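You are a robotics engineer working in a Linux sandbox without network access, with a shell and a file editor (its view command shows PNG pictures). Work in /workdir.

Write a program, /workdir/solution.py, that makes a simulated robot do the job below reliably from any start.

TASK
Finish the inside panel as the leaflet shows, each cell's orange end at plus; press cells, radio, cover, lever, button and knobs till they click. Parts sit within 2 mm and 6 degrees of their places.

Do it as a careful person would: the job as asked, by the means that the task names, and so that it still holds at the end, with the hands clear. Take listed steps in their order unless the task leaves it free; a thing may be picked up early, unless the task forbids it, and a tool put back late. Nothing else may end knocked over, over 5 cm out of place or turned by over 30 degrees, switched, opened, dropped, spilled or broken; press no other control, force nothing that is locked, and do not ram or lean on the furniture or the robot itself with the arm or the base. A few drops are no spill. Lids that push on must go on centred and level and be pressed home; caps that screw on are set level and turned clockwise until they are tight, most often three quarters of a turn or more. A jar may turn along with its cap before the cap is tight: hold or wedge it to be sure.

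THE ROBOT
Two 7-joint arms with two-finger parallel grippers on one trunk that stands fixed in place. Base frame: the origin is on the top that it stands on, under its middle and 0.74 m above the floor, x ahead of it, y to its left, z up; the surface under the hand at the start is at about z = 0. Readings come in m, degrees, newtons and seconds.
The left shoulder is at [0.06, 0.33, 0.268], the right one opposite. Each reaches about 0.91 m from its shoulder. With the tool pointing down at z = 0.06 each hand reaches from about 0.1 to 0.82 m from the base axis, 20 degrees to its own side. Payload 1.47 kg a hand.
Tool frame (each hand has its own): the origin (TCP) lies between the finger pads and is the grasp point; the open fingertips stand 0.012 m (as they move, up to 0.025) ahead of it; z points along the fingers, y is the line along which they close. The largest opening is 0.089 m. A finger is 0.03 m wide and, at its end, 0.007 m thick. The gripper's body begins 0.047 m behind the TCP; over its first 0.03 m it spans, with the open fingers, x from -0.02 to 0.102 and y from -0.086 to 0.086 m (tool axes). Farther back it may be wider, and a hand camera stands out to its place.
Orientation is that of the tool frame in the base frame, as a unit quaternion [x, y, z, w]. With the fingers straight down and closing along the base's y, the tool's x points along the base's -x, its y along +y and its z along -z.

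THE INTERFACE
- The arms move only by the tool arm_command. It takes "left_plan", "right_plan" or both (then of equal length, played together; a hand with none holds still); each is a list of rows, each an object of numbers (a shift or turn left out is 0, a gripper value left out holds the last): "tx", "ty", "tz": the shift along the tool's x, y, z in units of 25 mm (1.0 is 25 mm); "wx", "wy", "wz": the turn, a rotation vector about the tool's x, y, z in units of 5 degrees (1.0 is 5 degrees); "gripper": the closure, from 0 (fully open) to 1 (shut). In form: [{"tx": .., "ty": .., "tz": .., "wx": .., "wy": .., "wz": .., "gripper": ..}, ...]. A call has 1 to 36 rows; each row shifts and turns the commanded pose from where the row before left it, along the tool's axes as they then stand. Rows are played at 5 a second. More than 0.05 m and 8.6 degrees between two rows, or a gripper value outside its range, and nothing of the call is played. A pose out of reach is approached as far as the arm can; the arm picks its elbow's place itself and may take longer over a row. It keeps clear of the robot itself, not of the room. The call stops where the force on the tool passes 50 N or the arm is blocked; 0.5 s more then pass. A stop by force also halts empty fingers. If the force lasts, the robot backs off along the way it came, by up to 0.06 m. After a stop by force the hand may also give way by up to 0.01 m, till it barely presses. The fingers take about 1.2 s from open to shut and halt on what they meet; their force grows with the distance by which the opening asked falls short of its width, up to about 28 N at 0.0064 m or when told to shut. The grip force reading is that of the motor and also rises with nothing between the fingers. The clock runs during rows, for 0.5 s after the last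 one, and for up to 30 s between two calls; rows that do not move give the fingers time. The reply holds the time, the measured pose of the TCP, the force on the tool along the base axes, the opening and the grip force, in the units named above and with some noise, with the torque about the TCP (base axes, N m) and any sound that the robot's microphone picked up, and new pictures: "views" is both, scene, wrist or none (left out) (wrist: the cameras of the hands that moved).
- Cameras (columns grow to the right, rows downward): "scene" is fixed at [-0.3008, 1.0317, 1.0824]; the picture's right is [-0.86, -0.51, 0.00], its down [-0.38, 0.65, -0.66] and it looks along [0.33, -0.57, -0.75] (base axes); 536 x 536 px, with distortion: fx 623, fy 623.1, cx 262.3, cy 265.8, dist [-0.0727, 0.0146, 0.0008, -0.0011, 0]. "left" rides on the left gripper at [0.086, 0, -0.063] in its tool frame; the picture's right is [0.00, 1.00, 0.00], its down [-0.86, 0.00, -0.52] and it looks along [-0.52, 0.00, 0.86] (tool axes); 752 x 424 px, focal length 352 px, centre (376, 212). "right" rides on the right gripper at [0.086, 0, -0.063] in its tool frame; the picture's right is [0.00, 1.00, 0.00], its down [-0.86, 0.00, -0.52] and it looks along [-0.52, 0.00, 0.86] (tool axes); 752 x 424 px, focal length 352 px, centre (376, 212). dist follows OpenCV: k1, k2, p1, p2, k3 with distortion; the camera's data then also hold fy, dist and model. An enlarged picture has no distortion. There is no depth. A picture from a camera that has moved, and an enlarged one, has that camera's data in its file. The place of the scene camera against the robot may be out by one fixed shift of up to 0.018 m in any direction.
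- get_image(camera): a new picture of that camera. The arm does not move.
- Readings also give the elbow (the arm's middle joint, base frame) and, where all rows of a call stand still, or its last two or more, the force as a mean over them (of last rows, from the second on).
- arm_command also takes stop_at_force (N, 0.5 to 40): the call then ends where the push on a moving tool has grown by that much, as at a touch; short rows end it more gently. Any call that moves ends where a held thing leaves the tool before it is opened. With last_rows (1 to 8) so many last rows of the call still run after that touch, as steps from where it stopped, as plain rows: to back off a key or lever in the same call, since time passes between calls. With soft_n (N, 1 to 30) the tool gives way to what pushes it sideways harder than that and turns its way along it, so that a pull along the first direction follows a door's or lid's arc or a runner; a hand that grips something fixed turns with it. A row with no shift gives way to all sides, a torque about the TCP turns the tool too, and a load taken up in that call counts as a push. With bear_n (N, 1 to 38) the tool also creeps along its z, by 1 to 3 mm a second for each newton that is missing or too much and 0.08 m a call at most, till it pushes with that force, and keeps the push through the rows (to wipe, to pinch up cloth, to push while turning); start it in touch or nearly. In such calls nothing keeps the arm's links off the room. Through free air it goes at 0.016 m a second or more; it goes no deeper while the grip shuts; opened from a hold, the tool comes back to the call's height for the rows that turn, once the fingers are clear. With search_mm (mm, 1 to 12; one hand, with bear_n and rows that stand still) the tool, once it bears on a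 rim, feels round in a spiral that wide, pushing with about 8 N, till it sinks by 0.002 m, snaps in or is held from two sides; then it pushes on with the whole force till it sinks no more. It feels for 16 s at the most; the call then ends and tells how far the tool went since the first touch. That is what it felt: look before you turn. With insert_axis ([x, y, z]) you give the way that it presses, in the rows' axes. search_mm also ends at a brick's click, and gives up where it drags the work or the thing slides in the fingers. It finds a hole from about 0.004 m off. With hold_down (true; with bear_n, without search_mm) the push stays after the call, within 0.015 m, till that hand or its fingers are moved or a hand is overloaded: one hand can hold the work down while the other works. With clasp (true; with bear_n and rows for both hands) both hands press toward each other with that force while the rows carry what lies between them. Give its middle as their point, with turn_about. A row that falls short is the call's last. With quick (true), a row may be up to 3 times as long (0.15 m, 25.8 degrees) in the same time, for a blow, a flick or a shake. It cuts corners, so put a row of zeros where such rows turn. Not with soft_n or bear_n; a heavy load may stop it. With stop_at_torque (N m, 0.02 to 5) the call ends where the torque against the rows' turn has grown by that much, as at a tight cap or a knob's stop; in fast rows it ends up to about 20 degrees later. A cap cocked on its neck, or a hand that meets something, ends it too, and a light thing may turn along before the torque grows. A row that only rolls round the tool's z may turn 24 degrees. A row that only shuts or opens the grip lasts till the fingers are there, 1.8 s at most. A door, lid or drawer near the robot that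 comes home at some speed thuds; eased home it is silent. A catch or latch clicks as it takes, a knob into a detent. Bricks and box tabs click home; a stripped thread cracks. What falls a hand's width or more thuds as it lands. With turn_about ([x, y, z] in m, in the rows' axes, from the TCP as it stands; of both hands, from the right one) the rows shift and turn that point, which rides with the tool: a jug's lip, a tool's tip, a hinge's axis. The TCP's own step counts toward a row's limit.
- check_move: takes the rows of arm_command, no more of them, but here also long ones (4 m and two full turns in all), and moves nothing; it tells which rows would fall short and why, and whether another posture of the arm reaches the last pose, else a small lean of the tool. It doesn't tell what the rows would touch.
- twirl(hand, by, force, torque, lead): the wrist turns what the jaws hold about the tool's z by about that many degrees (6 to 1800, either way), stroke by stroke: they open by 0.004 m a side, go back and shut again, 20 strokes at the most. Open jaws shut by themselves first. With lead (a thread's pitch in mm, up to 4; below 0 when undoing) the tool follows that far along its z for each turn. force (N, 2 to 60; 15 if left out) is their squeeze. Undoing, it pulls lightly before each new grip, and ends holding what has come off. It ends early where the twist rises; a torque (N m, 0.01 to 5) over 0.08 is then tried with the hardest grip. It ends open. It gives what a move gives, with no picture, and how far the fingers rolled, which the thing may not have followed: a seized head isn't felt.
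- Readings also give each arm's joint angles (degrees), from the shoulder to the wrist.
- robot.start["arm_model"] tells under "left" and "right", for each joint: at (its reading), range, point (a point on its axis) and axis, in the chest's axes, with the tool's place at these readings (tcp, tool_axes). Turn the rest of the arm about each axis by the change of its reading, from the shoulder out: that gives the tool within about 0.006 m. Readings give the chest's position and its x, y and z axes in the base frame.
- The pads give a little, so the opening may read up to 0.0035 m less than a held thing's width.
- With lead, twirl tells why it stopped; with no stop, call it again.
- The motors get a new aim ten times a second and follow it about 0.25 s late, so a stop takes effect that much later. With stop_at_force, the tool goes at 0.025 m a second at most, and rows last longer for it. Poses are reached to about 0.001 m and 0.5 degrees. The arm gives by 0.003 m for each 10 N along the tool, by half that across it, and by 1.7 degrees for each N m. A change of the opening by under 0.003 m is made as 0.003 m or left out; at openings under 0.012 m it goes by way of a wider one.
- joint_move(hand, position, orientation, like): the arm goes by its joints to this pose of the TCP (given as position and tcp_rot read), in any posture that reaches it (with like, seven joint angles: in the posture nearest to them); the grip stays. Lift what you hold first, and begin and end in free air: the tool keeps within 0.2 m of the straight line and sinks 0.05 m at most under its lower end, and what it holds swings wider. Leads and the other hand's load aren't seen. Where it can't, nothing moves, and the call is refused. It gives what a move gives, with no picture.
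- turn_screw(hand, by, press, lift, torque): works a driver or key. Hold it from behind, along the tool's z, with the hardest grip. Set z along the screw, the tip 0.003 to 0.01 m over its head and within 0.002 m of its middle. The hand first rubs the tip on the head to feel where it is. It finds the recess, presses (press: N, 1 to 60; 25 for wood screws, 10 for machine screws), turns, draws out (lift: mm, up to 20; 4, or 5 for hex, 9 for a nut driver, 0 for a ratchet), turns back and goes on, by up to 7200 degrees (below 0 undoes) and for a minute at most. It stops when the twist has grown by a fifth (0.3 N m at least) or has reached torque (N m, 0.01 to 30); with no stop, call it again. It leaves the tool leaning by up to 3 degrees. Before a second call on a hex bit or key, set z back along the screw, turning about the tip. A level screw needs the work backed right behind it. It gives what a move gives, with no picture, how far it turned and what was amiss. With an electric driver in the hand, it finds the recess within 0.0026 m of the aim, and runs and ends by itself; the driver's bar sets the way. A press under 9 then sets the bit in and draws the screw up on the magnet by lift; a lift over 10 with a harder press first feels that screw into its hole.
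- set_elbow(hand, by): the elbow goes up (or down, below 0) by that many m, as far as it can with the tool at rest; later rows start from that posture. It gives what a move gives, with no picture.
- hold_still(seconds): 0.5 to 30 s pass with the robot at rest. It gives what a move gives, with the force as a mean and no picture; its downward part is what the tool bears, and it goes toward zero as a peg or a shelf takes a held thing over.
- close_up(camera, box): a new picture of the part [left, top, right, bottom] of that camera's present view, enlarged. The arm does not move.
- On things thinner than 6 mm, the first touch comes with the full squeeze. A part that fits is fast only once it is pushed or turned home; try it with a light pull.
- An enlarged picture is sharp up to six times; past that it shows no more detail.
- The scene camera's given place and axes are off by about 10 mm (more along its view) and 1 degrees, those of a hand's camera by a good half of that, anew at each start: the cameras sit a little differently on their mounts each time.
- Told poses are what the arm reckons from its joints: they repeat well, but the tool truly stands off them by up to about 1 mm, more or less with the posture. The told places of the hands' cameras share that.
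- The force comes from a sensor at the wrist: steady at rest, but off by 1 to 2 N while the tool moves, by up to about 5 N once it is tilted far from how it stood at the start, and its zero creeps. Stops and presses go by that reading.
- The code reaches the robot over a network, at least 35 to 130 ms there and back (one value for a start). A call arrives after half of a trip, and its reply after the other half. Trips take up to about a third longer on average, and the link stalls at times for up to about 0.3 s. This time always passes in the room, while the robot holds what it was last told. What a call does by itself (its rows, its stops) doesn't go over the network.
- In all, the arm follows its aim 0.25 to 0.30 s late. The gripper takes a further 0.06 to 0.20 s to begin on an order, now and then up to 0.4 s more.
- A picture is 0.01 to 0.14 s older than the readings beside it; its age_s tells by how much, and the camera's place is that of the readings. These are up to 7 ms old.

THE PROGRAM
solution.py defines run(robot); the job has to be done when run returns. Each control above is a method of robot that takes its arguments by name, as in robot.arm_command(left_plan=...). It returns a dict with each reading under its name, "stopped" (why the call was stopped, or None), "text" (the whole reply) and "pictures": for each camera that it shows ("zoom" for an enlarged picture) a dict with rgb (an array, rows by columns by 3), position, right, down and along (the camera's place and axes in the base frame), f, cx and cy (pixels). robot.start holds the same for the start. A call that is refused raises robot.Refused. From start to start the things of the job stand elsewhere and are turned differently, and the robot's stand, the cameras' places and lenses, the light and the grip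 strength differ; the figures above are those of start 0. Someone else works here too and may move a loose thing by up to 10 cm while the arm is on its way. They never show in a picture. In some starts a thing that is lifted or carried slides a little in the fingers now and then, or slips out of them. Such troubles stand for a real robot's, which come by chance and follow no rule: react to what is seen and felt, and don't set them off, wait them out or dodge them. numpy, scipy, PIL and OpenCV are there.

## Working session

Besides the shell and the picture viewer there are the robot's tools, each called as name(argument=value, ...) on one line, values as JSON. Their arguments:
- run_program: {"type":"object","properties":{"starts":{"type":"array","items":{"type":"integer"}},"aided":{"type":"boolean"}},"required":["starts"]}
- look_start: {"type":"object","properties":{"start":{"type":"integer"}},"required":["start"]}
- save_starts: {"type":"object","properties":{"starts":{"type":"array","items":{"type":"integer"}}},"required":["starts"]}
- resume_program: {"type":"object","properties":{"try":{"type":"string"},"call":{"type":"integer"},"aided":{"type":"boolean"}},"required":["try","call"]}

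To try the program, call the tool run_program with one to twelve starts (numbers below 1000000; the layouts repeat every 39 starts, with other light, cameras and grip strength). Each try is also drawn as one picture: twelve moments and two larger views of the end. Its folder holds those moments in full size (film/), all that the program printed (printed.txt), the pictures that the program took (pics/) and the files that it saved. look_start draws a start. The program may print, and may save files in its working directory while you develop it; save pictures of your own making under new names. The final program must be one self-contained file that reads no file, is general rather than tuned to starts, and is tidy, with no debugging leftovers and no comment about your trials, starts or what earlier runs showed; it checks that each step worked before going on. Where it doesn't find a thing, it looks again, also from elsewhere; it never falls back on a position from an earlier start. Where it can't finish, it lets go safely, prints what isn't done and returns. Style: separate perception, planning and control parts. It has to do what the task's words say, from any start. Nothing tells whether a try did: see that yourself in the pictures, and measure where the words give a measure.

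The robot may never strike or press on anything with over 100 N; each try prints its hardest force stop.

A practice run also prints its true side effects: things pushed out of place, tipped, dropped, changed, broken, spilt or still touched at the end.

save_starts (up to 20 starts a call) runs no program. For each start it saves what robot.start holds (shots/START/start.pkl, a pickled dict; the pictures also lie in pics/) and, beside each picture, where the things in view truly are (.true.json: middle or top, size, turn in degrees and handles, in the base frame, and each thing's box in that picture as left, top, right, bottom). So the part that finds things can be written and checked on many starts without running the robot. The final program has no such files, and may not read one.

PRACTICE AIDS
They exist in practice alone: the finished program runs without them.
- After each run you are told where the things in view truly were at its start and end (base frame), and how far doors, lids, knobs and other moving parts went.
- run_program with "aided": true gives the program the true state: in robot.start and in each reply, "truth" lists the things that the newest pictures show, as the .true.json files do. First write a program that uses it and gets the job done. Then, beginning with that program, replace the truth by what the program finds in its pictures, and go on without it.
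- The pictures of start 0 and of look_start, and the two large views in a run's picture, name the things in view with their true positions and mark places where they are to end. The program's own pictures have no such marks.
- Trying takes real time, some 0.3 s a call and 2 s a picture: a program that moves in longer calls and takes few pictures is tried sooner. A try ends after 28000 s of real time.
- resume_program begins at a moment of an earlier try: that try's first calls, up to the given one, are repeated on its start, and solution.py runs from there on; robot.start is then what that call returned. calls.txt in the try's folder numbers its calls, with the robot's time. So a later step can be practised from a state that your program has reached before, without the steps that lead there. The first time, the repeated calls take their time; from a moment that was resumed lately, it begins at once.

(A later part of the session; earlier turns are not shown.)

View /workdir/dev/m1.png

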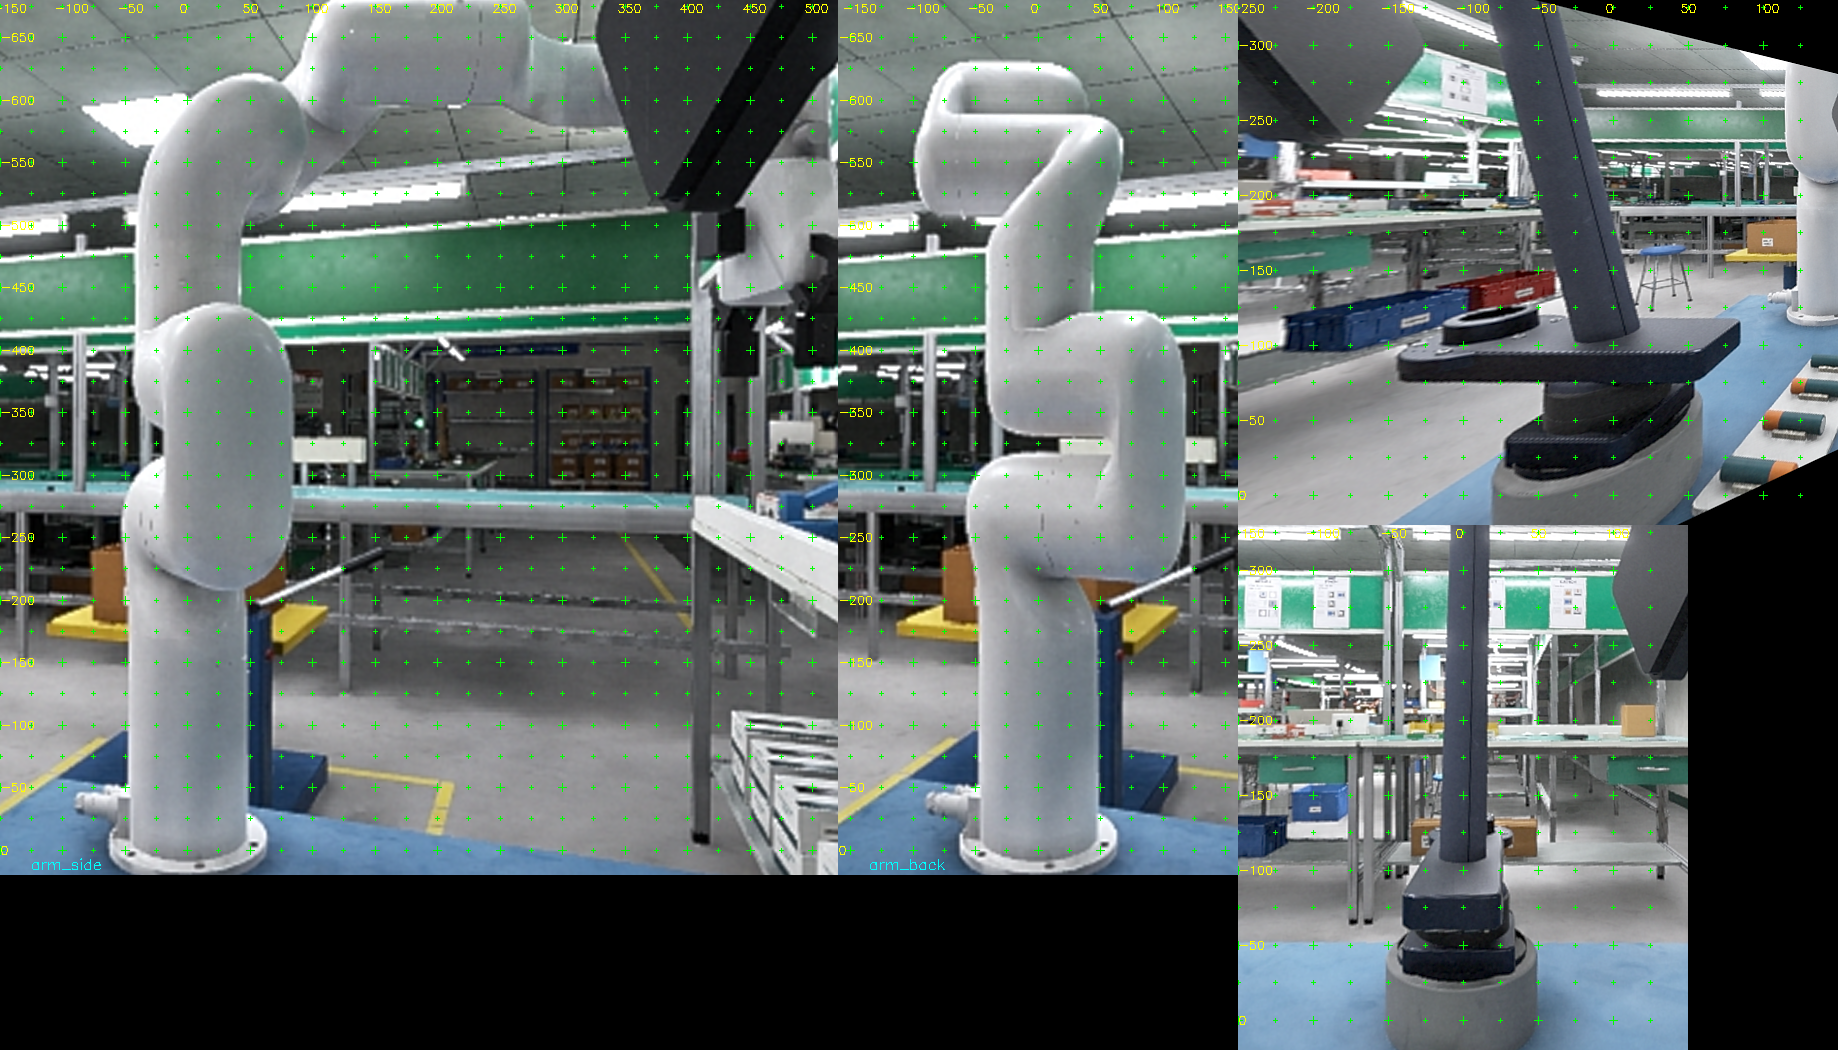

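```bash
cd /workdir; ls; ls src dev runs; wc -l src/* dev/*.py
```

```text
dev
pics
runs
shots
solution.py
src
start0
dev:
ba.py
base.py
e1.py
e2.py
e3.py
e4.py
e5.py
e6.py
fit_button.pkl
fit_carrier.pkl
fit_cass.pkl
fit_cell.pkl
fit_cover.pkl
fit_housing.pkl
fit_lever.pkl
fit_radio.pkl
fit_red.pkl
fit_spindle.pkl
fit_thumb.pkl
kin.py
lay0.png
lay20.png
layouts.py
leaf_all.png
leafrect.py
lib.py
m1.png
m2.png
mont.py
mount0.pkl
p1.txt
p2.txt
param.py
rect.py
t_fing.py

runs:
002_start1
004_start0
005_start0
006_start0
007_start0
008_start0
009_start0

src:
a_geometry.py
b1_hand.py
c1_fit.py
  163 src/a_geometry.py
   27 src/b1_hand.py
  146 src/c1_fit.py
   42 dev/ba.py
   76 dev/base.py
   13 dev/e1.py
   30 dev/e2.py
   23 dev/e3.py
   17 dev/e4.py
   24 dev/e5.py
   20 dev/e6.py
   39 dev/kin.py
   25 dev/layouts.py
   14 dev/leafrect.py
   19 dev/lib.py
   13 dev/mont.py
   83 dev/param.py
   33 dev/rect.py
   14 dev/t_fing.py
  821 total
```

```bash
cd /workdir; cat src/a_geometry.py src/b1_hand.py src/c1_fit.py
```

```text
"""Assembles the inside panel as its leaflet shows.

Lengths are in millimetres and angles in degrees; poses are 4 x 4 matrices.
The parts of this file: geometry, models, perception, planning, control and the job.
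"""
import itertools
from dataclasses import dataclass, field

import cv2
import numpy as np
from scipy import ndimage
from scipy.spatial import ConvexHull
from scipy.spatial.transform import Rotation


# ======================================================================================
# Geometry
# ======================================================================================

X, Y, Z = np.eye(3)


def pose(position=(0, 0, 0), rotation=np.eye(3)):
    T = np.eye(4)
    T[:3, :3], T[:3, 3] = rotation, position
    return T


def shift(x=0.0, y=0.0, z=0.0):
    return pose((x, y, z))


def turn(axis, angle):
    return pose(rotation=Rotation.from_rotvec(np.asarray(axis) * angle, degrees=True).as_matrix())


def twist(six):
    """The pose for a shift and a rotation vector."""
    return pose(six[:3], Rotation.from_rotvec(six[3:], degrees=True).as_matrix())


def untwist(T):
    return np.r_[T[:3, 3], Rotation.from_matrix(T[:3, :3]).as_rotvec(degrees=True)]


def inverse(T):
    return pose(-T[:3, :3].T @ T[:3, 3], T[:3, :3].T)


def carry(T, points):
    return np.asarray(points, float) @ T[:3, :3].T + T[:3, 3]


def norm(v):
    return np.linalg.norm(v, axis=-1)


def unit(v):
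    return v / np.maximum(norm(v), 1e-12)[..., None]


def apart(A, B):
    """Distance and angle between two poses."""
    six = untwist(inverse(A) @ B)
    return norm(six[:3]), norm(six[3:])


def tilt_of(direction):
    """Angle between a direction and straight up."""
    return np.degrees(np.arccos(np.clip(direction[2], -1, 1)))


def rectangle(x, y, corner=0.0):
    """Outline of a rectangle about the origin, its corners rounded by the given radius."""
    if not corner:
        return np.array([[x, y], [-x, y], [-x, -y], [x, -y]]) / 2
    angles = np.radians([90 * k + a for k in range(4) for a in (0, 30, 60, 90)])
    centres = np.repeat(rectangle(x - 2 * corner, y - 2 * corner), 4, axis=0)
    return centres + corner * np.c_[np.cos(angles), np.sin(angles)]


def circle(diameter, sides=24):
    angles = np.arange(sides) * 2 * np.pi / sides
    return diameter / 2 * np.c_[np.cos(angles), np.sin(angles)]


def at_height(outline, z):
    return np.c_[outline, np.full(len(outline), float(z))]


def loft(*layers):
    """Corners of the convex solid through the given (outline, height) layers."""
    return np.concatenate([at_height(outline, z) for outline, z in layers])


def prism(outline, low, high):
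    return loft((outline, low), (outline, high))


def block(xs, ys, zs):
    return np.array(list(itertools.product(xs, ys, zs)), float)


class Solid:
    """A convex solid with its faces and edges."""

    def __init__(self, corners):
        hull = ConvexHull(corners)
        self.corners = corners[hull.vertices]
        self.planes = np.unique(hull.equations.round(5), axis=0)
        self.edges = []
        for face, neighbours in enumerate(hull.neighbors):
            for k, other in enumerate(neighbours):
                one, two = hull.equations[face, :3], hull.equations[other, :3]
                if other > face and one @ two < 0.9995:
                    self.edges.append((*corners[np.delete(hull.simplices[face], k)], one, two))

    def hides(self, points, eye, skin=0.08):
        """Whether the solid stands between each point and the eye."""
        height = points @ self.planes[:, :3].T + self.planes[:, 3] + skin
        rate = (eye - points) @ self.planes[:, :3].T
        crossing = -height / np.where(np.abs(rate) < 1e-9, 1e-9, rate)
        enter = np.where(rate <= -1e-9, crossing, 0).max(axis=1)
        leave = np.where(rate > -1e-9, crossing, 1).min(axis=1)
        return enter < leave

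    def distance(self, points):
        """A lower bound of the distance to the points, negative inside."""
        return (points @ self.planes[:, :3].T + self.planes[:, 3]).max(axis=-1)


class Shape:
    """Convex solids and outlines drawn on them, sampled into the edge points that a camera can see."""

    def __init__(self, solids, marks=(), spacing=1.0):
        self.solids = [Solid(corners) for corners in solids]
        self.corners = np.concatenate([solid.corners for solid in self.solids])
        self.middle = (self.corners.min(axis=0) + self.corners.max(axis=0)) / 2
        self.radius = norm(self.corners - self.middle).max()
        edges = [(*edge, 0.0) for solid in self.solids for edge in solid.edges]
        for loop, facing in marks:
            edges += [(a, b, facing, facing, 1.5) for a, b in zip(loop, np.roll(loop, -1, axis=0))]
        rows = []
        for a, b, one, two, lift in edges:
            count = int(norm(b - a) / spacing + 0.6)
            rows += [np.r_[a + (b - a) * (k + 0.5) / count, unit(b - a), one, two, lift] for k in range(count)]
        rows = np.array(rows)
        self.points, self.tangents, self.one, self.two, self.lift = np.split(rows, [3, 6, 9, 12], axis=1)
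        self.crease = ((self.one * self.two).sum(axis=1) < 0.8) | (self.lift[:, 0] > 0)

    def hides(self, points, eye, skin=0.08):
        return np.any([solid.hides(points, eye, skin) for solid in self.solids], axis=0)

    def distance(self, points):
        return np.min([solid.distance(points) for solid in self.solids], axis=0)

    def seen_from(self, eye):
        """Indices of the edge points in sight, and which of them lie on the rim of their solid."""
        sight = unit(eye - self.points)
        one, two = (self.one * sight).sum(axis=1) > 0, (self.two * sight).sum(axis=1) > 0
        index = np.flatnonzero(np.where(self.crease, one | two, one ^ two))
        index = index[~self.hides(self.points[index] + self.lift[index] * self.one[index], eye)]
        return index, (one ^ two)[index]


# ======================================================================================
# Models: the hand
# ======================================================================================

FULL_GAP = 88.8
CAMERA = pose((86.2, 0, -62.9), np.array([[0, -0.8567, -0.5158], [1, 0, 0], [0, -0.5158, 0.8567]]))
FOCAL, PICTURE = 351.5, np.array([752, 424])


def tip_reach(gap):
    """How far the fingertips stand ahead of the TCP; the linkage swings them on a circle."""
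    return np.sqrt(55.0 ** 2 - (gap / 2 - 9.0) ** 2) - 30.0


def finger_shape(gap, edges_only=False):
    """Both fingers in the tool frame."""
    tip, solids = tip_reach(gap), []
    for side in (1, -1):
        for width, corner, inner, outer, short in ((32, 4, 2, 7, 0), (30, 3, 0, 2, 1.0)):
            plate = prism(rectangle(width, 40 - 2 * short, corner), inner, outer)
            solids.append(np.c_[plate[:, 0], side * (gap / 2 + plate[:, 2]), tip - 20 + plate[:, 1]])
        if not edges_only:
            solids.append(block((-8, 8), side * (gap / 2 + np.array([7, 13.5])), (tip - 50, tip - 7)))
            solids.append(block((-14, 14), side * (gap / 2 + np.array([2, 18])), (tip - 70, tip - 40)))
    return Shape(solids, spacing=0.7)


# ======================================================================================
# Perception: pictures and the fitting of shapes to them
# ======================================================================================

class View:
    """A picture with the pose of its camera (x to the right, y down, z along the view)."""

    def __init__(self, picture, correction=np.eye(4)):
        axes = Rotation.from_matrix(np.array([picture[k] for k in ('right', 'down', 'along')]).T).as_matrix()
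        self.told = pose(np.array(picture['position']) * 1000, axes)
        self.pose = self.told @ correction
        self.focal = float(picture['f'])
        self.centre = np.array([picture['cx'], picture['cy']]) - 0.5
        self.rgb = np.asarray(picture['rgb'])
        self.size = np.array(self.rgb.shape[1::-1])
        self.tone = 255 * (self.rgb.astype(np.float32) / 255) ** 0.7
        self.blockers = []

    @property
    def eye(self):
        return self.pose[:3, 3]

    def depth(self, points):
        return (points - self.eye) @ self.pose[:3, 2]

    def project(self, points):
        local = (points - self.eye) @ self.pose[:3, :3]
        return local[..., :2] / np.maximum(local[..., 2:], 1.0) * self.focal + self.centre

    def rays(self, pixels):
        flat = (np.asarray(pixels, float) - self.centre) / self.focal
        return np.concatenate([flat, np.ones_like(flat[..., :1])], axis=-1) @ self.pose[:3, :3].T

    def on_level(self, pixels, z):
        rays = self.rays(pixels)
        return self.eye + rays * ((z - self.eye[2]) / np.minimum(rays[..., 2:], -1e-3))

    def holds(self, pixels, margin=0.0):
        return ((pixels >= margin) & (pixels <= self.size - 1 - margin)).all(axis=-1)

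    def blocked(self, points, skin=-0.5):
        """Whether one of the shapes known to be in the picture hides each point."""
        hidden = np.zeros(len(points), bool)
        for shape, T in self.blockers:
            back = inverse(T)
            hidden |= shape.hides(carry(back, points), carry(back, self.eye), skin)
        return hidden

    @staticmethod
    def sample(image, pixels):
        grid = pixels.reshape(len(pixels), -1, 2).astype(np.float32)
        values = cv2.remap(image, grid[..., 0], grid[..., 1], cv2.INTER_LINEAR, borderMode=cv2.BORDER_REPLICATE)
        return values.reshape(*pixels.shape[:-1], *image.shape[2:])

    def edges_near(self, pixels, normals, reach, keep=5):
        """Offsets (pixels along the normals) and weights of the strongest edges near each pixel."""
        offsets = np.arange(-int(reach) - 4, int(reach) + 4.1, 0.5)
        along = normals[:, ::-1] * [1, -1]
        lines = pixels[:, None] + offsets[:, None] * normals[:, None]
        profile = sum(self.sample(self.tone, lines + k * along[:, None]) for k in (-2, -1, 0, 1, 2)) / 5
        slope = 2 * norm(ndimage.gaussian_filter1d(profile, 1.4, axis=1, order=1))
        before, here, after = slope[:, 5:-7], slope[:, 6:-6], slope[:, 7:-5]
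        broad = ndimage.minimum_filter1d(slope, 13, axis=1)[:, 6:-6]
        strength = np.where((here > before) & (here >= after), np.maximum(here - broad - 1.0, 0), 0)
        place = offsets[6:-6] + 0.25 * (before - after) / np.minimum(before - 2 * here + after, -1e-6)
        best = np.argsort(-strength, axis=1)[:, :keep]
        strength = np.take_along_axis(strength, best, axis=1)
        return np.take_along_axis(place, best, axis=1), strength / (strength + 3.0)


@dataclass
class Fit:
    pose: np.ndarray
    support: float              # share of the edges in sight that the pictures confirm
    outline: float              # the same for the outline alone
    information: np.ndarray     # how firmly the pictures hold the pose


def edge_evidence(view, shape, T, frame, reach, most):
    """For the edge points in sight: how they move with the frame, and the picture's edges near them (mm)."""
    index, rim = shape.seen_from(carry(inverse(T), view.eye))
    points = carry(T, shape.points[index])
    usable = np.flatnonzero(view.holds(view.project(points), 4) & (view.depth(points) > 20))
    usable = usable[~view.blocked(points[usable])]
    usable = usable[np.linspace(0, len(usable) - 1, min(most, len(usable))).astype(int)]
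    index, rim, points = index[usable], rim[usable], points[usable]
    pixels = view.project(points)
    along = view.project(points + shape.tangents[index] @ T[:3, :3].T * 0.1) - pixels
    scale = view.focal / view.depth(points)
    usable = norm(along) > 0.02 * scale
    if usable.sum() < 6:
        return None
    rim, points, pixels, scale = rim[usable], points[usable], pixels[usable], scale[usable]
    normals = unit(along[usable])[:, ::-1] * [1, -1]
    motions = [np.broadcast_to(axis, points.shape) for axis in frame[:3, :3].T]
    motions += [np.radians(np.cross(axis, points - frame[:3, 3])) for axis in frame[:3, :3].T]
    rates = np.array([((view.project(points + 0.01 * m) - pixels) * normals).sum(axis=1) for m in motions]).T
    offsets, weights = view.edges_near(pixels, normals, np.clip(reach * np.median(scale), 3, 70))
    return rates * 100 / scale[:, None], offsets / scale[:, None], weights, 1 / scale, rim


def fit_shape(sights, start, spread, frame=None, reach=3.0, most=400):
    """Moves a shape until its edges lie on those of the pictures.

    sights lists (view, shape) or (view, shape, offset), the offset leading from the fitted pose to the
    shape's pose in that view. spread tells how far the start may be off along and about the frame's axes.
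    """
    spread = np.maximum(np.asarray(spread, float), 1e-4)
    local = np.eye(4) if frame is None else inverse(start) @ frame
    random = np.random.default_rng(0)
    T, total = start, np.zeros(6)
    while True:
        found = [edge_evidence(view, shape, (offset[0] if offset else np.eye(4)) @ T,
                               (offset[0] if offset else np.eye(4)) @ T @ local, 1.5 * reach, most)
                 for view, shape, *offset in sights]
        found = [item for item in found if item]
        if not found:
            return Fit(start, 0.0, 0.0, np.zeros((6, 6)))
        rates, offsets, weights, pixel, rim = (np.concatenate(column) for column in zip(*found))
        fine = np.hypot(0.08, 0.45 * pixel)
        steps = np.zeros((1, 6))
        if reach > 0.5:
            steps = random.normal(size=(400, 6)) * spread
            motion = np.sqrt(((steps @ rates.T) ** 2).mean(axis=1))
            steps *= np.minimum(1, random.uniform(0.1, 0.8, 400) * reach / np.maximum(motion, 1e-6))[:, None]
            steps[0] = 0
        for width, count in zip(np.geomspace(max(reach / 4, 0.1), max(reach / 12, 0.05), 7), (24, 16, 12, 8, 6, 4, 1)):
            sigma = np.maximum(width, fine)
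            error = offsets - (steps @ rates.T)[..., None]
            near = weights * np.exp(-0.5 * (error / sigma[:, None]) ** 2)
            merit = near.max(axis=2).sum(axis=1) - 1.5 * (((total + steps) / spread) ** 2).sum(axis=1)
            best = np.argsort(-merit)[:count]
            steps, error, near = steps[best], error[best], near[best]
            share = near.max(axis=2) / sigma ** 2
            pull = (near ** 3 * error).sum(axis=2) / np.maximum((near ** 3).sum(axis=2), 1e-30)
            information = (rates.T * share[:, None]) @ rates / 3
            gradient = (share * pull) @ rates / 3 - (total + steps) / spread ** 2
            steps = steps + np.linalg.solve(information + np.diag(spread ** -2), gradient[..., None])[..., 0]
        T = T @ local @ twist(steps[0]) @ inverse(local)
        total += steps[0]
        if reach <= 0.35:
            agree = (weights * np.exp(-0.5 * (error[0] / np.hypot(0.15, 1.5 * fine)[:, None]) ** 2)).max(axis=1)
            return Fit(T, agree.mean(), agree[rim].mean() if rim.any() else 0.0, information[0])
        reach = max(reach / 2.2, 0.35)
```

```bash
cd /workdir; cat dev/lib.py dev/base.py dev/kin.py dev/param.py dev/t_fing.py
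```

```text
import pickle,glob,sys,os,time
for _f in sorted(glob.glob('/workdir/src/*.py')): exec(compile(open(_f).read(),_f,'exec'))
np.set_printoptions(precision=2,suppress=True,linewidth=170)
def loadp(f): return pickle.load(open(f,'rb'))
def draw(view,shape,T,im=None,col=(0,255,0),sc=1,gamma=.7):
    if im is None:
        im=(255*(view.rgb/255.)**gamma).astype(np.uint8)[:,:,::-1].copy()
        if sc!=1: im=cv2.resize(im,None,fx=sc,fy=sc,interpolation=cv2.INTER_CUBIC)
    i,rim=shape.seen_from(carry(inverse(T),view.eye));P=carry(T,shape.points[i]);P=P[~view.blocked(P)]
    for u in (view.project(P)+.5)*sc-.5:
        u=np.round(u).astype(int)
        if 0<=u[0]<im.shape[1] and 0<=u[1]<im.shape[0]: im[u[1],u[0]]=col
    return im
def tile(ims,cols,out='/workdir/dev/m1.png'):
    H=max(i.shape[0] for i in ims);W=max(i.shape[1] for i in ims);rows=-(-len(ims)//cols)
    M=np.zeros((rows*H,cols*W,3),np.uint8)
    for k,im in enumerate(ims): M[k//cols*H:k//cols*H+im.shape[0],k%cols*W:k%cols*W+im.shape[1]]=im
    cv2.imwrite(out,M)
def label(im,t): cv2.putText(im,str(t),(3,14),0,.45,(0,255,255),1);return im
import numpy as np, cv2, pickle, time
from scipy.spatial.transform import Rotation as Rot

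def Rz(d): return Rot.from_euler('z', d, degrees=True).as_matrix()
def Ry(d): return Rot.from_euler('y', d, degrees=True).as_matrix()
def Rx(d): return Rot.from_euler('x', d, degrees=True).as_matrix()
DOWN = np.diag([-1., 1., -1.])
def down(yaw=0, pitch=0): return Rz(yaw) @ DOWN @ Ry(pitch)
CAM = np.array([0.086, 0, -0.063])

class Bot:
    def __init__(s, robot):
        s.r = robot; s.last = robot.start; s.n = 0
    def pose(s, h):
        return np.array(s.last[h+'_position'], float), Rot.from_quat(s.last[h+'_tcp_rot']).as_matrix()
    def call(s, name, **k):
        o = getattr(s.r, name)(**k)
        if 'left_position' in o: s.last = o
        return o
    def rows(s, p0, R0, p1, R1, step=0.04, ang=8., grip=None):
        rv = Rot.from_matrix(R0.T @ R1).as_rotvec(degrees=True)
        n = int(max(1, np.ceil(np.linalg.norm(p1-p0)/step), np.ceil(np.linalg.norm(rv)/ang)))
        out = []; R = R0
        for i in range(n):
            t = R.T @ (p1-p0)/n/0.025; w = rv/n/5
            row = dict(tx=t[0], ty=t[1], tz=t[2], wx=w[0], wy=w[1], wz=w[2])
            row = {k: float(v) for k, v in row.items()}
            if grip is not None: row['gripper'] = grip
            out.append(row); R = R @ Rot.from_rotvec(rv/n, degrees=True).as_matrix()
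        return out
    def go(s, h, p, R=None, step=0.04, grip=None, **k):
        p0, R0 = s.pose(h)
        if R is None: R = R0
        rows = s.rows(p0, R0, np.array(p, float), R, step, grip=grip)
        for i in range(0, len(rows), 36):
            o = s.call('arm_command', **{h+'_plan': rows[i:i+36]}, **k)
        p1, R1 = s.pose(h)
        print('go', h, np.round(p, 4), 'err mm', np.round((p1-p)*1000, 1), 'deg', round(np.degrees(Rot.from_matrix(R.T@R1).magnitude()), 2), o['stopped'], 'q', s.last[h+'_joint angles'], 'F', s.last[h+'_contact_force'], 't', s.last['clock'])
        return o
    def save(s, name, pic):
        pickle.dump(dict(pic=pic, last={k: v for k, v in s.last.items() if k != 'pictures'}), open(name+'.pkl', 'wb'))
        cv2.imwrite(name+'.png', pic['rgb'][:, :, ::-1])
    def shot(s, h, name):
        o = s.r.get_image(camera=h); pic = o['pictures'][h]; s.save(name, pic); return pic
    def zoom(s, h, box, name):
        o = s.r.close_up(camera=h, box=[int(b) for b in box]); pic = o['pictures']['zoom']; s.save(name, pic); return pic

def project(pic, P):
    d = np.asarray(P, float) - pic['position']
    z = d @ pic['along']
    return np.stack([pic['cx'] + pic['f']*(d @ pic['right'])/z, pic['cy'] + pic['f']*(d @ pic['down'])/z], -1)

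def view_pose(P, dist, yaw, pitch):
    """tool pose so that the camera axis passes through P at the distance dist"""
    R = down(yaw, pitch)
    a = R @ np.array([-0.5157, 0, 0.8567])
    return np.array(P) - a*dist - R @ CAM, R
def zoom_at(b, h, P, size, name):
    p, R = b.pose(h)
    pic = dict(position=p+R@CAM, right=R[:,1], down=R@np.array([-.8567,0,-.5157]), along=R@np.array([-.5157,0,.8567]), f=351.5, cx=376, cy=212)
    c = project(pic, P); z = (np.array(P)-pic['position'])@pic['along']
    hh = max(35, size/2*351.5/z); hw = hh*752/424
    c = np.clip(c, [hw, hh], [752-hw, 424-hh])
    return b.zoom(h, [c[0]-hw, c[1]-hh, c[0]+hw, c[1]+hh], name)
def jm(b, h, p, R):
    q = Arm(b.r.start, h).best(p, R, np.radians(b.last[h+'_joint angles']))
    k = {} if q is None else dict(like=[float(x) for x in q])
    try:
        o = b.call('joint_move', hand=h, position=[float(x) for x in p], orientation=[float(x) for x in Rot.from_matrix(R).as_quat()], **k)
    except b.r.Refused as e:
        print('REFUSED', h, np.round(p,3), None if q is None else np.round(q), e); return False
    p1, R1 = b.pose(h)
    print('jm', h, np.round(p,3), 'err', np.round((p1-p)*1000,1), o['stopped'], 'like', None if q is None else np.round(q), 'got', np.round(b.last[h+'_joint angles']), 't', b.last['clock'])
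    return True
def grip(b, h, g, n=3):
    return b.call('arm_command', **{h+'_plan': [dict(gripper=g)]+[{}]*n})
import numpy as np
def rodrigues(axis, ang):
    K = np.array([[0,-axis[2],axis[1]],[axis[2],0,-axis[0]],[-axis[1],axis[0],0]])
    return np.eye(3) + np.sin(ang)[...,None,None]*K + (1-np.cos(ang))[...,None,None]*(K@K)
class Arm:
    def __init__(s, start, h):
        m = start['arm_model'][h]
        C = np.array(start['chest axes']).T; c = np.array(start['chest position'])
        s.q0 = np.radians(m['at']); s.lim = np.radians(m['range'])
        s.pt = np.array(m['point'])@C.T + c; s.ax = np.array(m['axis'])@C.T; s.ax /= np.linalg.norm(s.ax,axis=1)[:,None]
        s.tcp = C@np.array(m['tcp'])+c; s.R = C@np.array(m['tool_axes']).T
    def fk(s, q):
        q = np.atleast_2d(q); n = len(q)
        R = np.tile(np.eye(3),(n,1,1)); t = np.zeros((n,3)); P=[];A=[];Rs=[];ts=[]
        for i in range(7):
            P.append(R@s.pt[i]+t); A.append(R@s.ax[i])
            Ri = rodrigues(s.ax[i], q[:,i]-s.q0[i])
            t = t + np.einsum('nij,nj->ni', R, s.pt[i]-Ri@s.pt[i]); R = R@Ri
            Rs.append(R); ts.append(t)
        return R@s.tcp+t, R@s.R, np.stack(P,1), np.stack(A,1), np.stack(Rs,1), np.stack(ts,1)
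    def ik(s, p, R, q, iters=60):
        from scipy.spatial.transform import Rotation as Rot
        q = np.array(q, float)
        for it in range(iters):
            pp, RR, P, A, _, _ = s.fk(q)
            e = np.concatenate([p-pp, 0.3*Rot.from_matrix(R@RR.transpose(0,2,1)).as_rotvec()],1)
            J = np.concatenate([np.cross(A, pp[:,None]-P), 0.3*A],2).transpose(0,2,1)
            dq = (J.transpose(0,2,1)@np.linalg.solve(J@J.transpose(0,2,1)+1e-3*np.eye(6), e[...,None]))[...,0]
            dq *= np.minimum(1, 0.4/np.maximum(1e-9,np.abs(dq).max(1)))[:,None]
            q = np.clip(q+dq, s.lim[:,0]+.1, s.lim[:,1]-.1)
        return q, np.linalg.norm(e,axis=1)
    def best(s, p, R, near=None):
        rng = np.random.default_rng(0)
        q = np.radians(rng.uniform([-100,-50,-60,60,-60,0,-170],[100,60,60,160,60,120,170],(60,7)))
        q, e = s.ik(np.array(p), R, q)
        c = np.abs(q[:,2])+np.abs(q[:,4])*.5+ (e>1e-3)*100
        if near is not None: c += 0.2*np.abs(q-near).sum(1)
        i = c.argmin()
        return np.degrees(q[i]) if c[i]<100 else None
exec(open('/workdir/dev/lib.py').read())
MT={h:twist(np.r_[x[:3]*1000,np.degrees(x[3:])]) for h,x in loadp('/workdir/dev/mount0.pkl').items()}
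def slab(x,y,lo,hi,c=0,top=0,bot=0,at=(0,0)):
    o=lambda d:rectangle(x-2*d,y-2*d,max(c-d,.3) if c else 0)+at
    return loft((o(bot),lo),(o(0),lo+bot),(o(0),hi-top),(o(top),hi))
def disc(d,lo,hi,top=0,bot=0,n=24):
    return loft((circle(d-2*bot,n),lo),(circle(d,n),lo+bot),(circle(d,n),hi-top),(circle(d-2*top,n),hi))
def mk(o,z): return (at_height(o,z),Z)
def knob(p): return Shape([slab(p['bl'],p['bw'],0,p['z0']+.5,0,0,p['bc']),disc(p['d'],p['z0'],p['z1'],p['c'],p['c0']),slab(p['fl'],p['fw'],p['z1']-.5,p['h'],p['fr'],p['fc'])],spacing=.5)
def button(p): return Shape([disc(p['sd'],0,p['z0']+.5,0,.6,16),disc(p['d'],p['z0'],p['z1'],p['c'],p['c0'])],spacing=.5)
def cass(p): return Shape([disc(p['d'],0,p['z0'],p['c0'],.5),slab(p['tl'],p['tw'],0,p['z0']),disc(p['bd'],p['z0']-.5,p['z1'],p['c'])],[mk(rectangle(p['ho'],p['ho']),p['z1']),mk(rectangle(p['hi'],p['hi']),p['z1']-p['hc'])],spacing=.5)
def lever(p): return Shape([disc(p['hd'],0,p['z0']+.5,0,p['hc']),slab(p['w'],p['l'],p['z0'],31,p['r'],p['c'],p['c0'],(0,p['e']-p['l']/2))],[mk(circle(p['ho'],12),31),mk(circle(p['hi'],12),30)],spacing=.7)
def cover(p): return Shape([slab(p['w'],p['l'],0,p['z0'],p['r'],p['c']),slab(p['hl'],p['hw'],p['z0']-.5,p['z1'],p['hr'],p['hc'])],spacing=.8)
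def radio(p): return Shape([slab(p['w'],p['t'],0,p['h'],0,p['c0'],p['c'])],spacing=.5)
def spindle(p): return Shape([slab(p['w'],p['w'],0,40,0,p['c'],p['c']),slab(p['hw'],p['hw'],0,p['hz'],p['hr'],p['hc'])],spacing=.5)
def carrier(p):
    s=[slab(p['w'],p['l'],0,p['z0'],0,0,.8)]+[slab(p['t'],p['l'],p['z0']-.2,p['h'],0,p['c'],0,(k*(p['w']-p['t'])/2,0)) for k in(1,-1)]
    m=[]
    for k in(-1.5,-.5,.5,1.5):
        s+=[slab(p['rl'],p['rt'],p['z0']-.2,p['rh'],0,p['rc'],0,(0,k*p['p']+j*(p['ch']+p['rt'])/2)) for j in(1,-1)]
        m+=[mk(rectangle(p['mw'],p['ml'])+(-p['mx'],k*p['p']),p['z0']+.3)]
    return Shape(s,m,spacing=.8)
def cell(p):
    T=turn(Y,90)
    return Shape([carry(T,disc(p['d'],-p['a'],p['o'],0,p['c'])),carry(T,disc(p['d'],p['o'],p['b'],p['c'])),carry(T,disc(p['nd'],p['b']-3,p['n'],0,0,12))],spacing=.6)
def housing(p):
    m=[]
    def hole(x,y,at,c):return [mk(rectangle(x+2*c,y+2*c)+(0,at),0),mk(rectangle(x,y)+(0,at),-c)]
    m+=hole(p['pw'],p['pl'],p['py'],p['c'])+hole(p['rw'],p['rl'],p['ry'],p['c'])+hole(p['tw'],p['tl'],p['ty'],p['c'])+hole(p['vw'],p['tl'],p['vy'],p['c'])
    for c,z in((p['c'],0),(0,-p['c'])):
        ring=carry(turn(Z,11.25),at_height(circle(p['cd']+2*c,16),0))[:,:2];w=p['nw']/2+c;l=p['nl']/2+c
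        up=ring[:8].copy();up[0,1]=w;up[7,1]=w
        half=np.r_[[[l,w]],up,[[-l,w]]]
        m.append(mk(np.r_[half,-half]+(0,p['cy']),z))
    for x,y in((p['sx'],p['sy']),(-p['sx'],p['sy']),(0,p['s2'])): m.append(mk(circle(p['sd'],12)+(x,y),.5))
    m.append(mk(circle(5,12)+(p['dx'],p['dy']),0))
    return Shape([slab(p['w'],335,-26,0,p['r'],p['oc'],0,(0,p['oy']))],m,spacing=.8)
A='runs/005_start0/';B='runs/008_start0/'
def P(x,y,yaw,z=0):return shift(x,y,z)@turn(Z,yaw+90)
CASES=dict(
 thumb=(knob,dict(bl=12,bw=4,bc=.6,z0=9,z1=14,d=27,c=1,c0=1,fl=27,fw=8.3,fr=2,fc=1,h=26),P(341,437,-135),'left',[A+'thumb_*',B+'thumb_*'],['d']),
 red=(knob,dict(bl=8,bw=4,bc=.6,z0=9,z1=13,d=23,c=.9,c0=.6,fl=22,fw=8.2,fr=2,fc=1,h=26),P(299,250,165),'right',[A+'red_*',(B+'red_*','left')],['bl','d']),
 button=(button,dict(sd=7.6,z0=6.5,z1=14.5,d=20,c=1.5,c0=.6),P(25,247,0),'right',[B+'button*'],['d']),
 cass=(cass,dict(d=32,z0=10,c0=.2,tl=40,tw=6,bd=22,z1=18,c=1,ho=10.4,hi=8.4,hc=1),P(327,156,177),'right',[A+'cass*',B+'cass*'],['d']),
 lever=(lever,dict(hd=24,hc=.8,z0=22,w=35,l=94,r=6,c=1,c0=1,e=22,ho=10.4,hi=8.4),P(371,569,160,1)@turn(X,20)@shift(0,25,-15.5)@shift(0,0,10),'left',[A+'lever*',B+'lever*'],['l']),
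 cover=(cover,dict(w=66,l=100,z0=9,r=6,c=1,hl=32,hw=12,z1=18,hr=2,hc=.8),P(474,-198,94),'right',[A+'cover*',B+'cover*'],['l']),
 radio=(radio,dict(w=28,t=10,h=25,c=.8,c0=.1),shift(373,336,5)@turn(Z,11+90)@turn(X,-90)@shift(0,0,-12.5),'left',[A+'radio*'],['w']),
 spindle=(spindle,dict(w=8,c=1,hw=26,hz=13,hr=2,hc=.5),P(92,589,-96,5),'left',[A+'spindle*',B+'spindle*'],[]),
 carrier=(carrier,dict(w=58,l=90,z0=3,t=3,h=20.5,c=.6,rl=24,rt=3,rh=8.5,rc=.7,p=21.5,ch=14.8,mw=3,ml=6.6,mx=18),P(352,30,-75),'right',[A+'carrier*',B+'carrier*'],['l']),
 cell=(cell,dict(d=14.2,a=25,o=10,b=24,c=.7,nd=5,n=25.2),P(97,-2,-83,12),'right',[A+'cell*'],['a']),
 housing=(housing,dict(pw=58.4,pl=90.4,py=-110,c=1,rw=28.2,rl=10.2,ry=-40,tw=12.3,tl=4.3,ty=68,vw=8.3,vy=115.5,cd=33,nw=6.4,nl=40.4,cy=12,sx=26,sy=-54,s2=157.5,sd=5,dx=26,dy=-18,w=70,r=8,oc=1,oy=0),shift(220,200,34),'right',[A+'hous*'],['py']),
)
def views(pats,h):
    out=[]
    for p in pats:
        hh=h
        if isinstance(p,tuple):p,hh=p
        out+=[View(loadp(f)['pic'],MT[hh]) for f in sorted(glob.glob(p+'.pkl'))]
    return out
def refine(name,rounds=4):
    fn,p,T,h,pats,fixed=CASES[name];V=views(pats,h);p=dict(p);S=fn(p)
    F=fit_shape([(v,S) for v in V],T,[2,2,4 if name=='lever' else 1,3,3,3],frame=T@shift(*S.middle),reach=6)
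    Ts=[F.pose]*len(V)
    keys=[k for k in p if k not in fixed]
    def merit(S,sg):
        tot=0;n=0
        for v,T in zip(V,Ts):
            e=edge_evidence(v,S,T,T,1.2,900)
            if e: tot+=(e[2]*np.exp(-.5*(e[1]/np.hypot(sg,.5*e[3])[:,None])**2)).max(1).mean();n+=1
        return tot/n
    for r in range(rounds):
        Ts=[fit_shape([(v,S)],T,[1,1,1,.25,.25,.25],frame=T@shift(*S.middle),reach=2.5 if r==0 else .8).pose for v,T in zip(V,Ts)]
        for k in keys:
            st=[.5,.25,.12,.06][r];sg=[.25,.15,.1,.08][r]
            c=[p[k]+d*st for d in(0,-1,1,-2,2) if p[k]+d*st>0 or p[k]<=0]
            m=[merit(fn({**p,k:x}),sg) for x in c];m[0]+=.0015
            p[k]=c[int(np.argmax(m))]
        S=fn(p)
    print(name,{k:round(v,2) for k,v in p.items()},round(merit(S,.1),2));print('   ',[untwist(T)[:3].round(1).tolist() for T in Ts],untwist(F.pose))
    return [label(draw(v,S,T,gamma=.55),name) for v,T in zip(V,Ts)]
if __name__=='__main__':
    for n in sys.argv[1:]:
        ims=refine(n);pickle.dump(ims,open(f'dev/fit_{n}.pkl','wb'))
exec(open('/workdir/dev/lib.py').read())
D=sys.argv[1]
ref=loadp('dev/mount0.pkl');ims=[]
for h in('left','right'):
  for pat in ('own_','ownz_'):
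    S=[]
    for f in sorted(glob.glob(f'{D}/{pat}{h}_*.pkl')):
        d=loadp(f);v=View(d['pic']);v.pose=CAMERA.copy();S.append((v,finger_shape(d['last'][h+'_finger_gap']*1000,True)))
    t=time.time()
    F=fit_shape(S,np.eye(4),[5,5,5,.6,.6,.6],frame=CAMERA,reach=6)
    c=untwist(inverse(CAMERA)@inverse(F.pose)@CAMERA)
    print(h,pat,c,'ref',ref[h][:3]*1000,np.degrees(ref[h][3:]),round(F.support,2),round(F.outline,2),np.sqrt(np.diag(np.linalg.inv(F.information))),time.time()-t)
  ims+=[draw(v,s,F.pose,gamma=.45) for v,s in (S[0],S[4],S[6])]
tile(ims,3)
```

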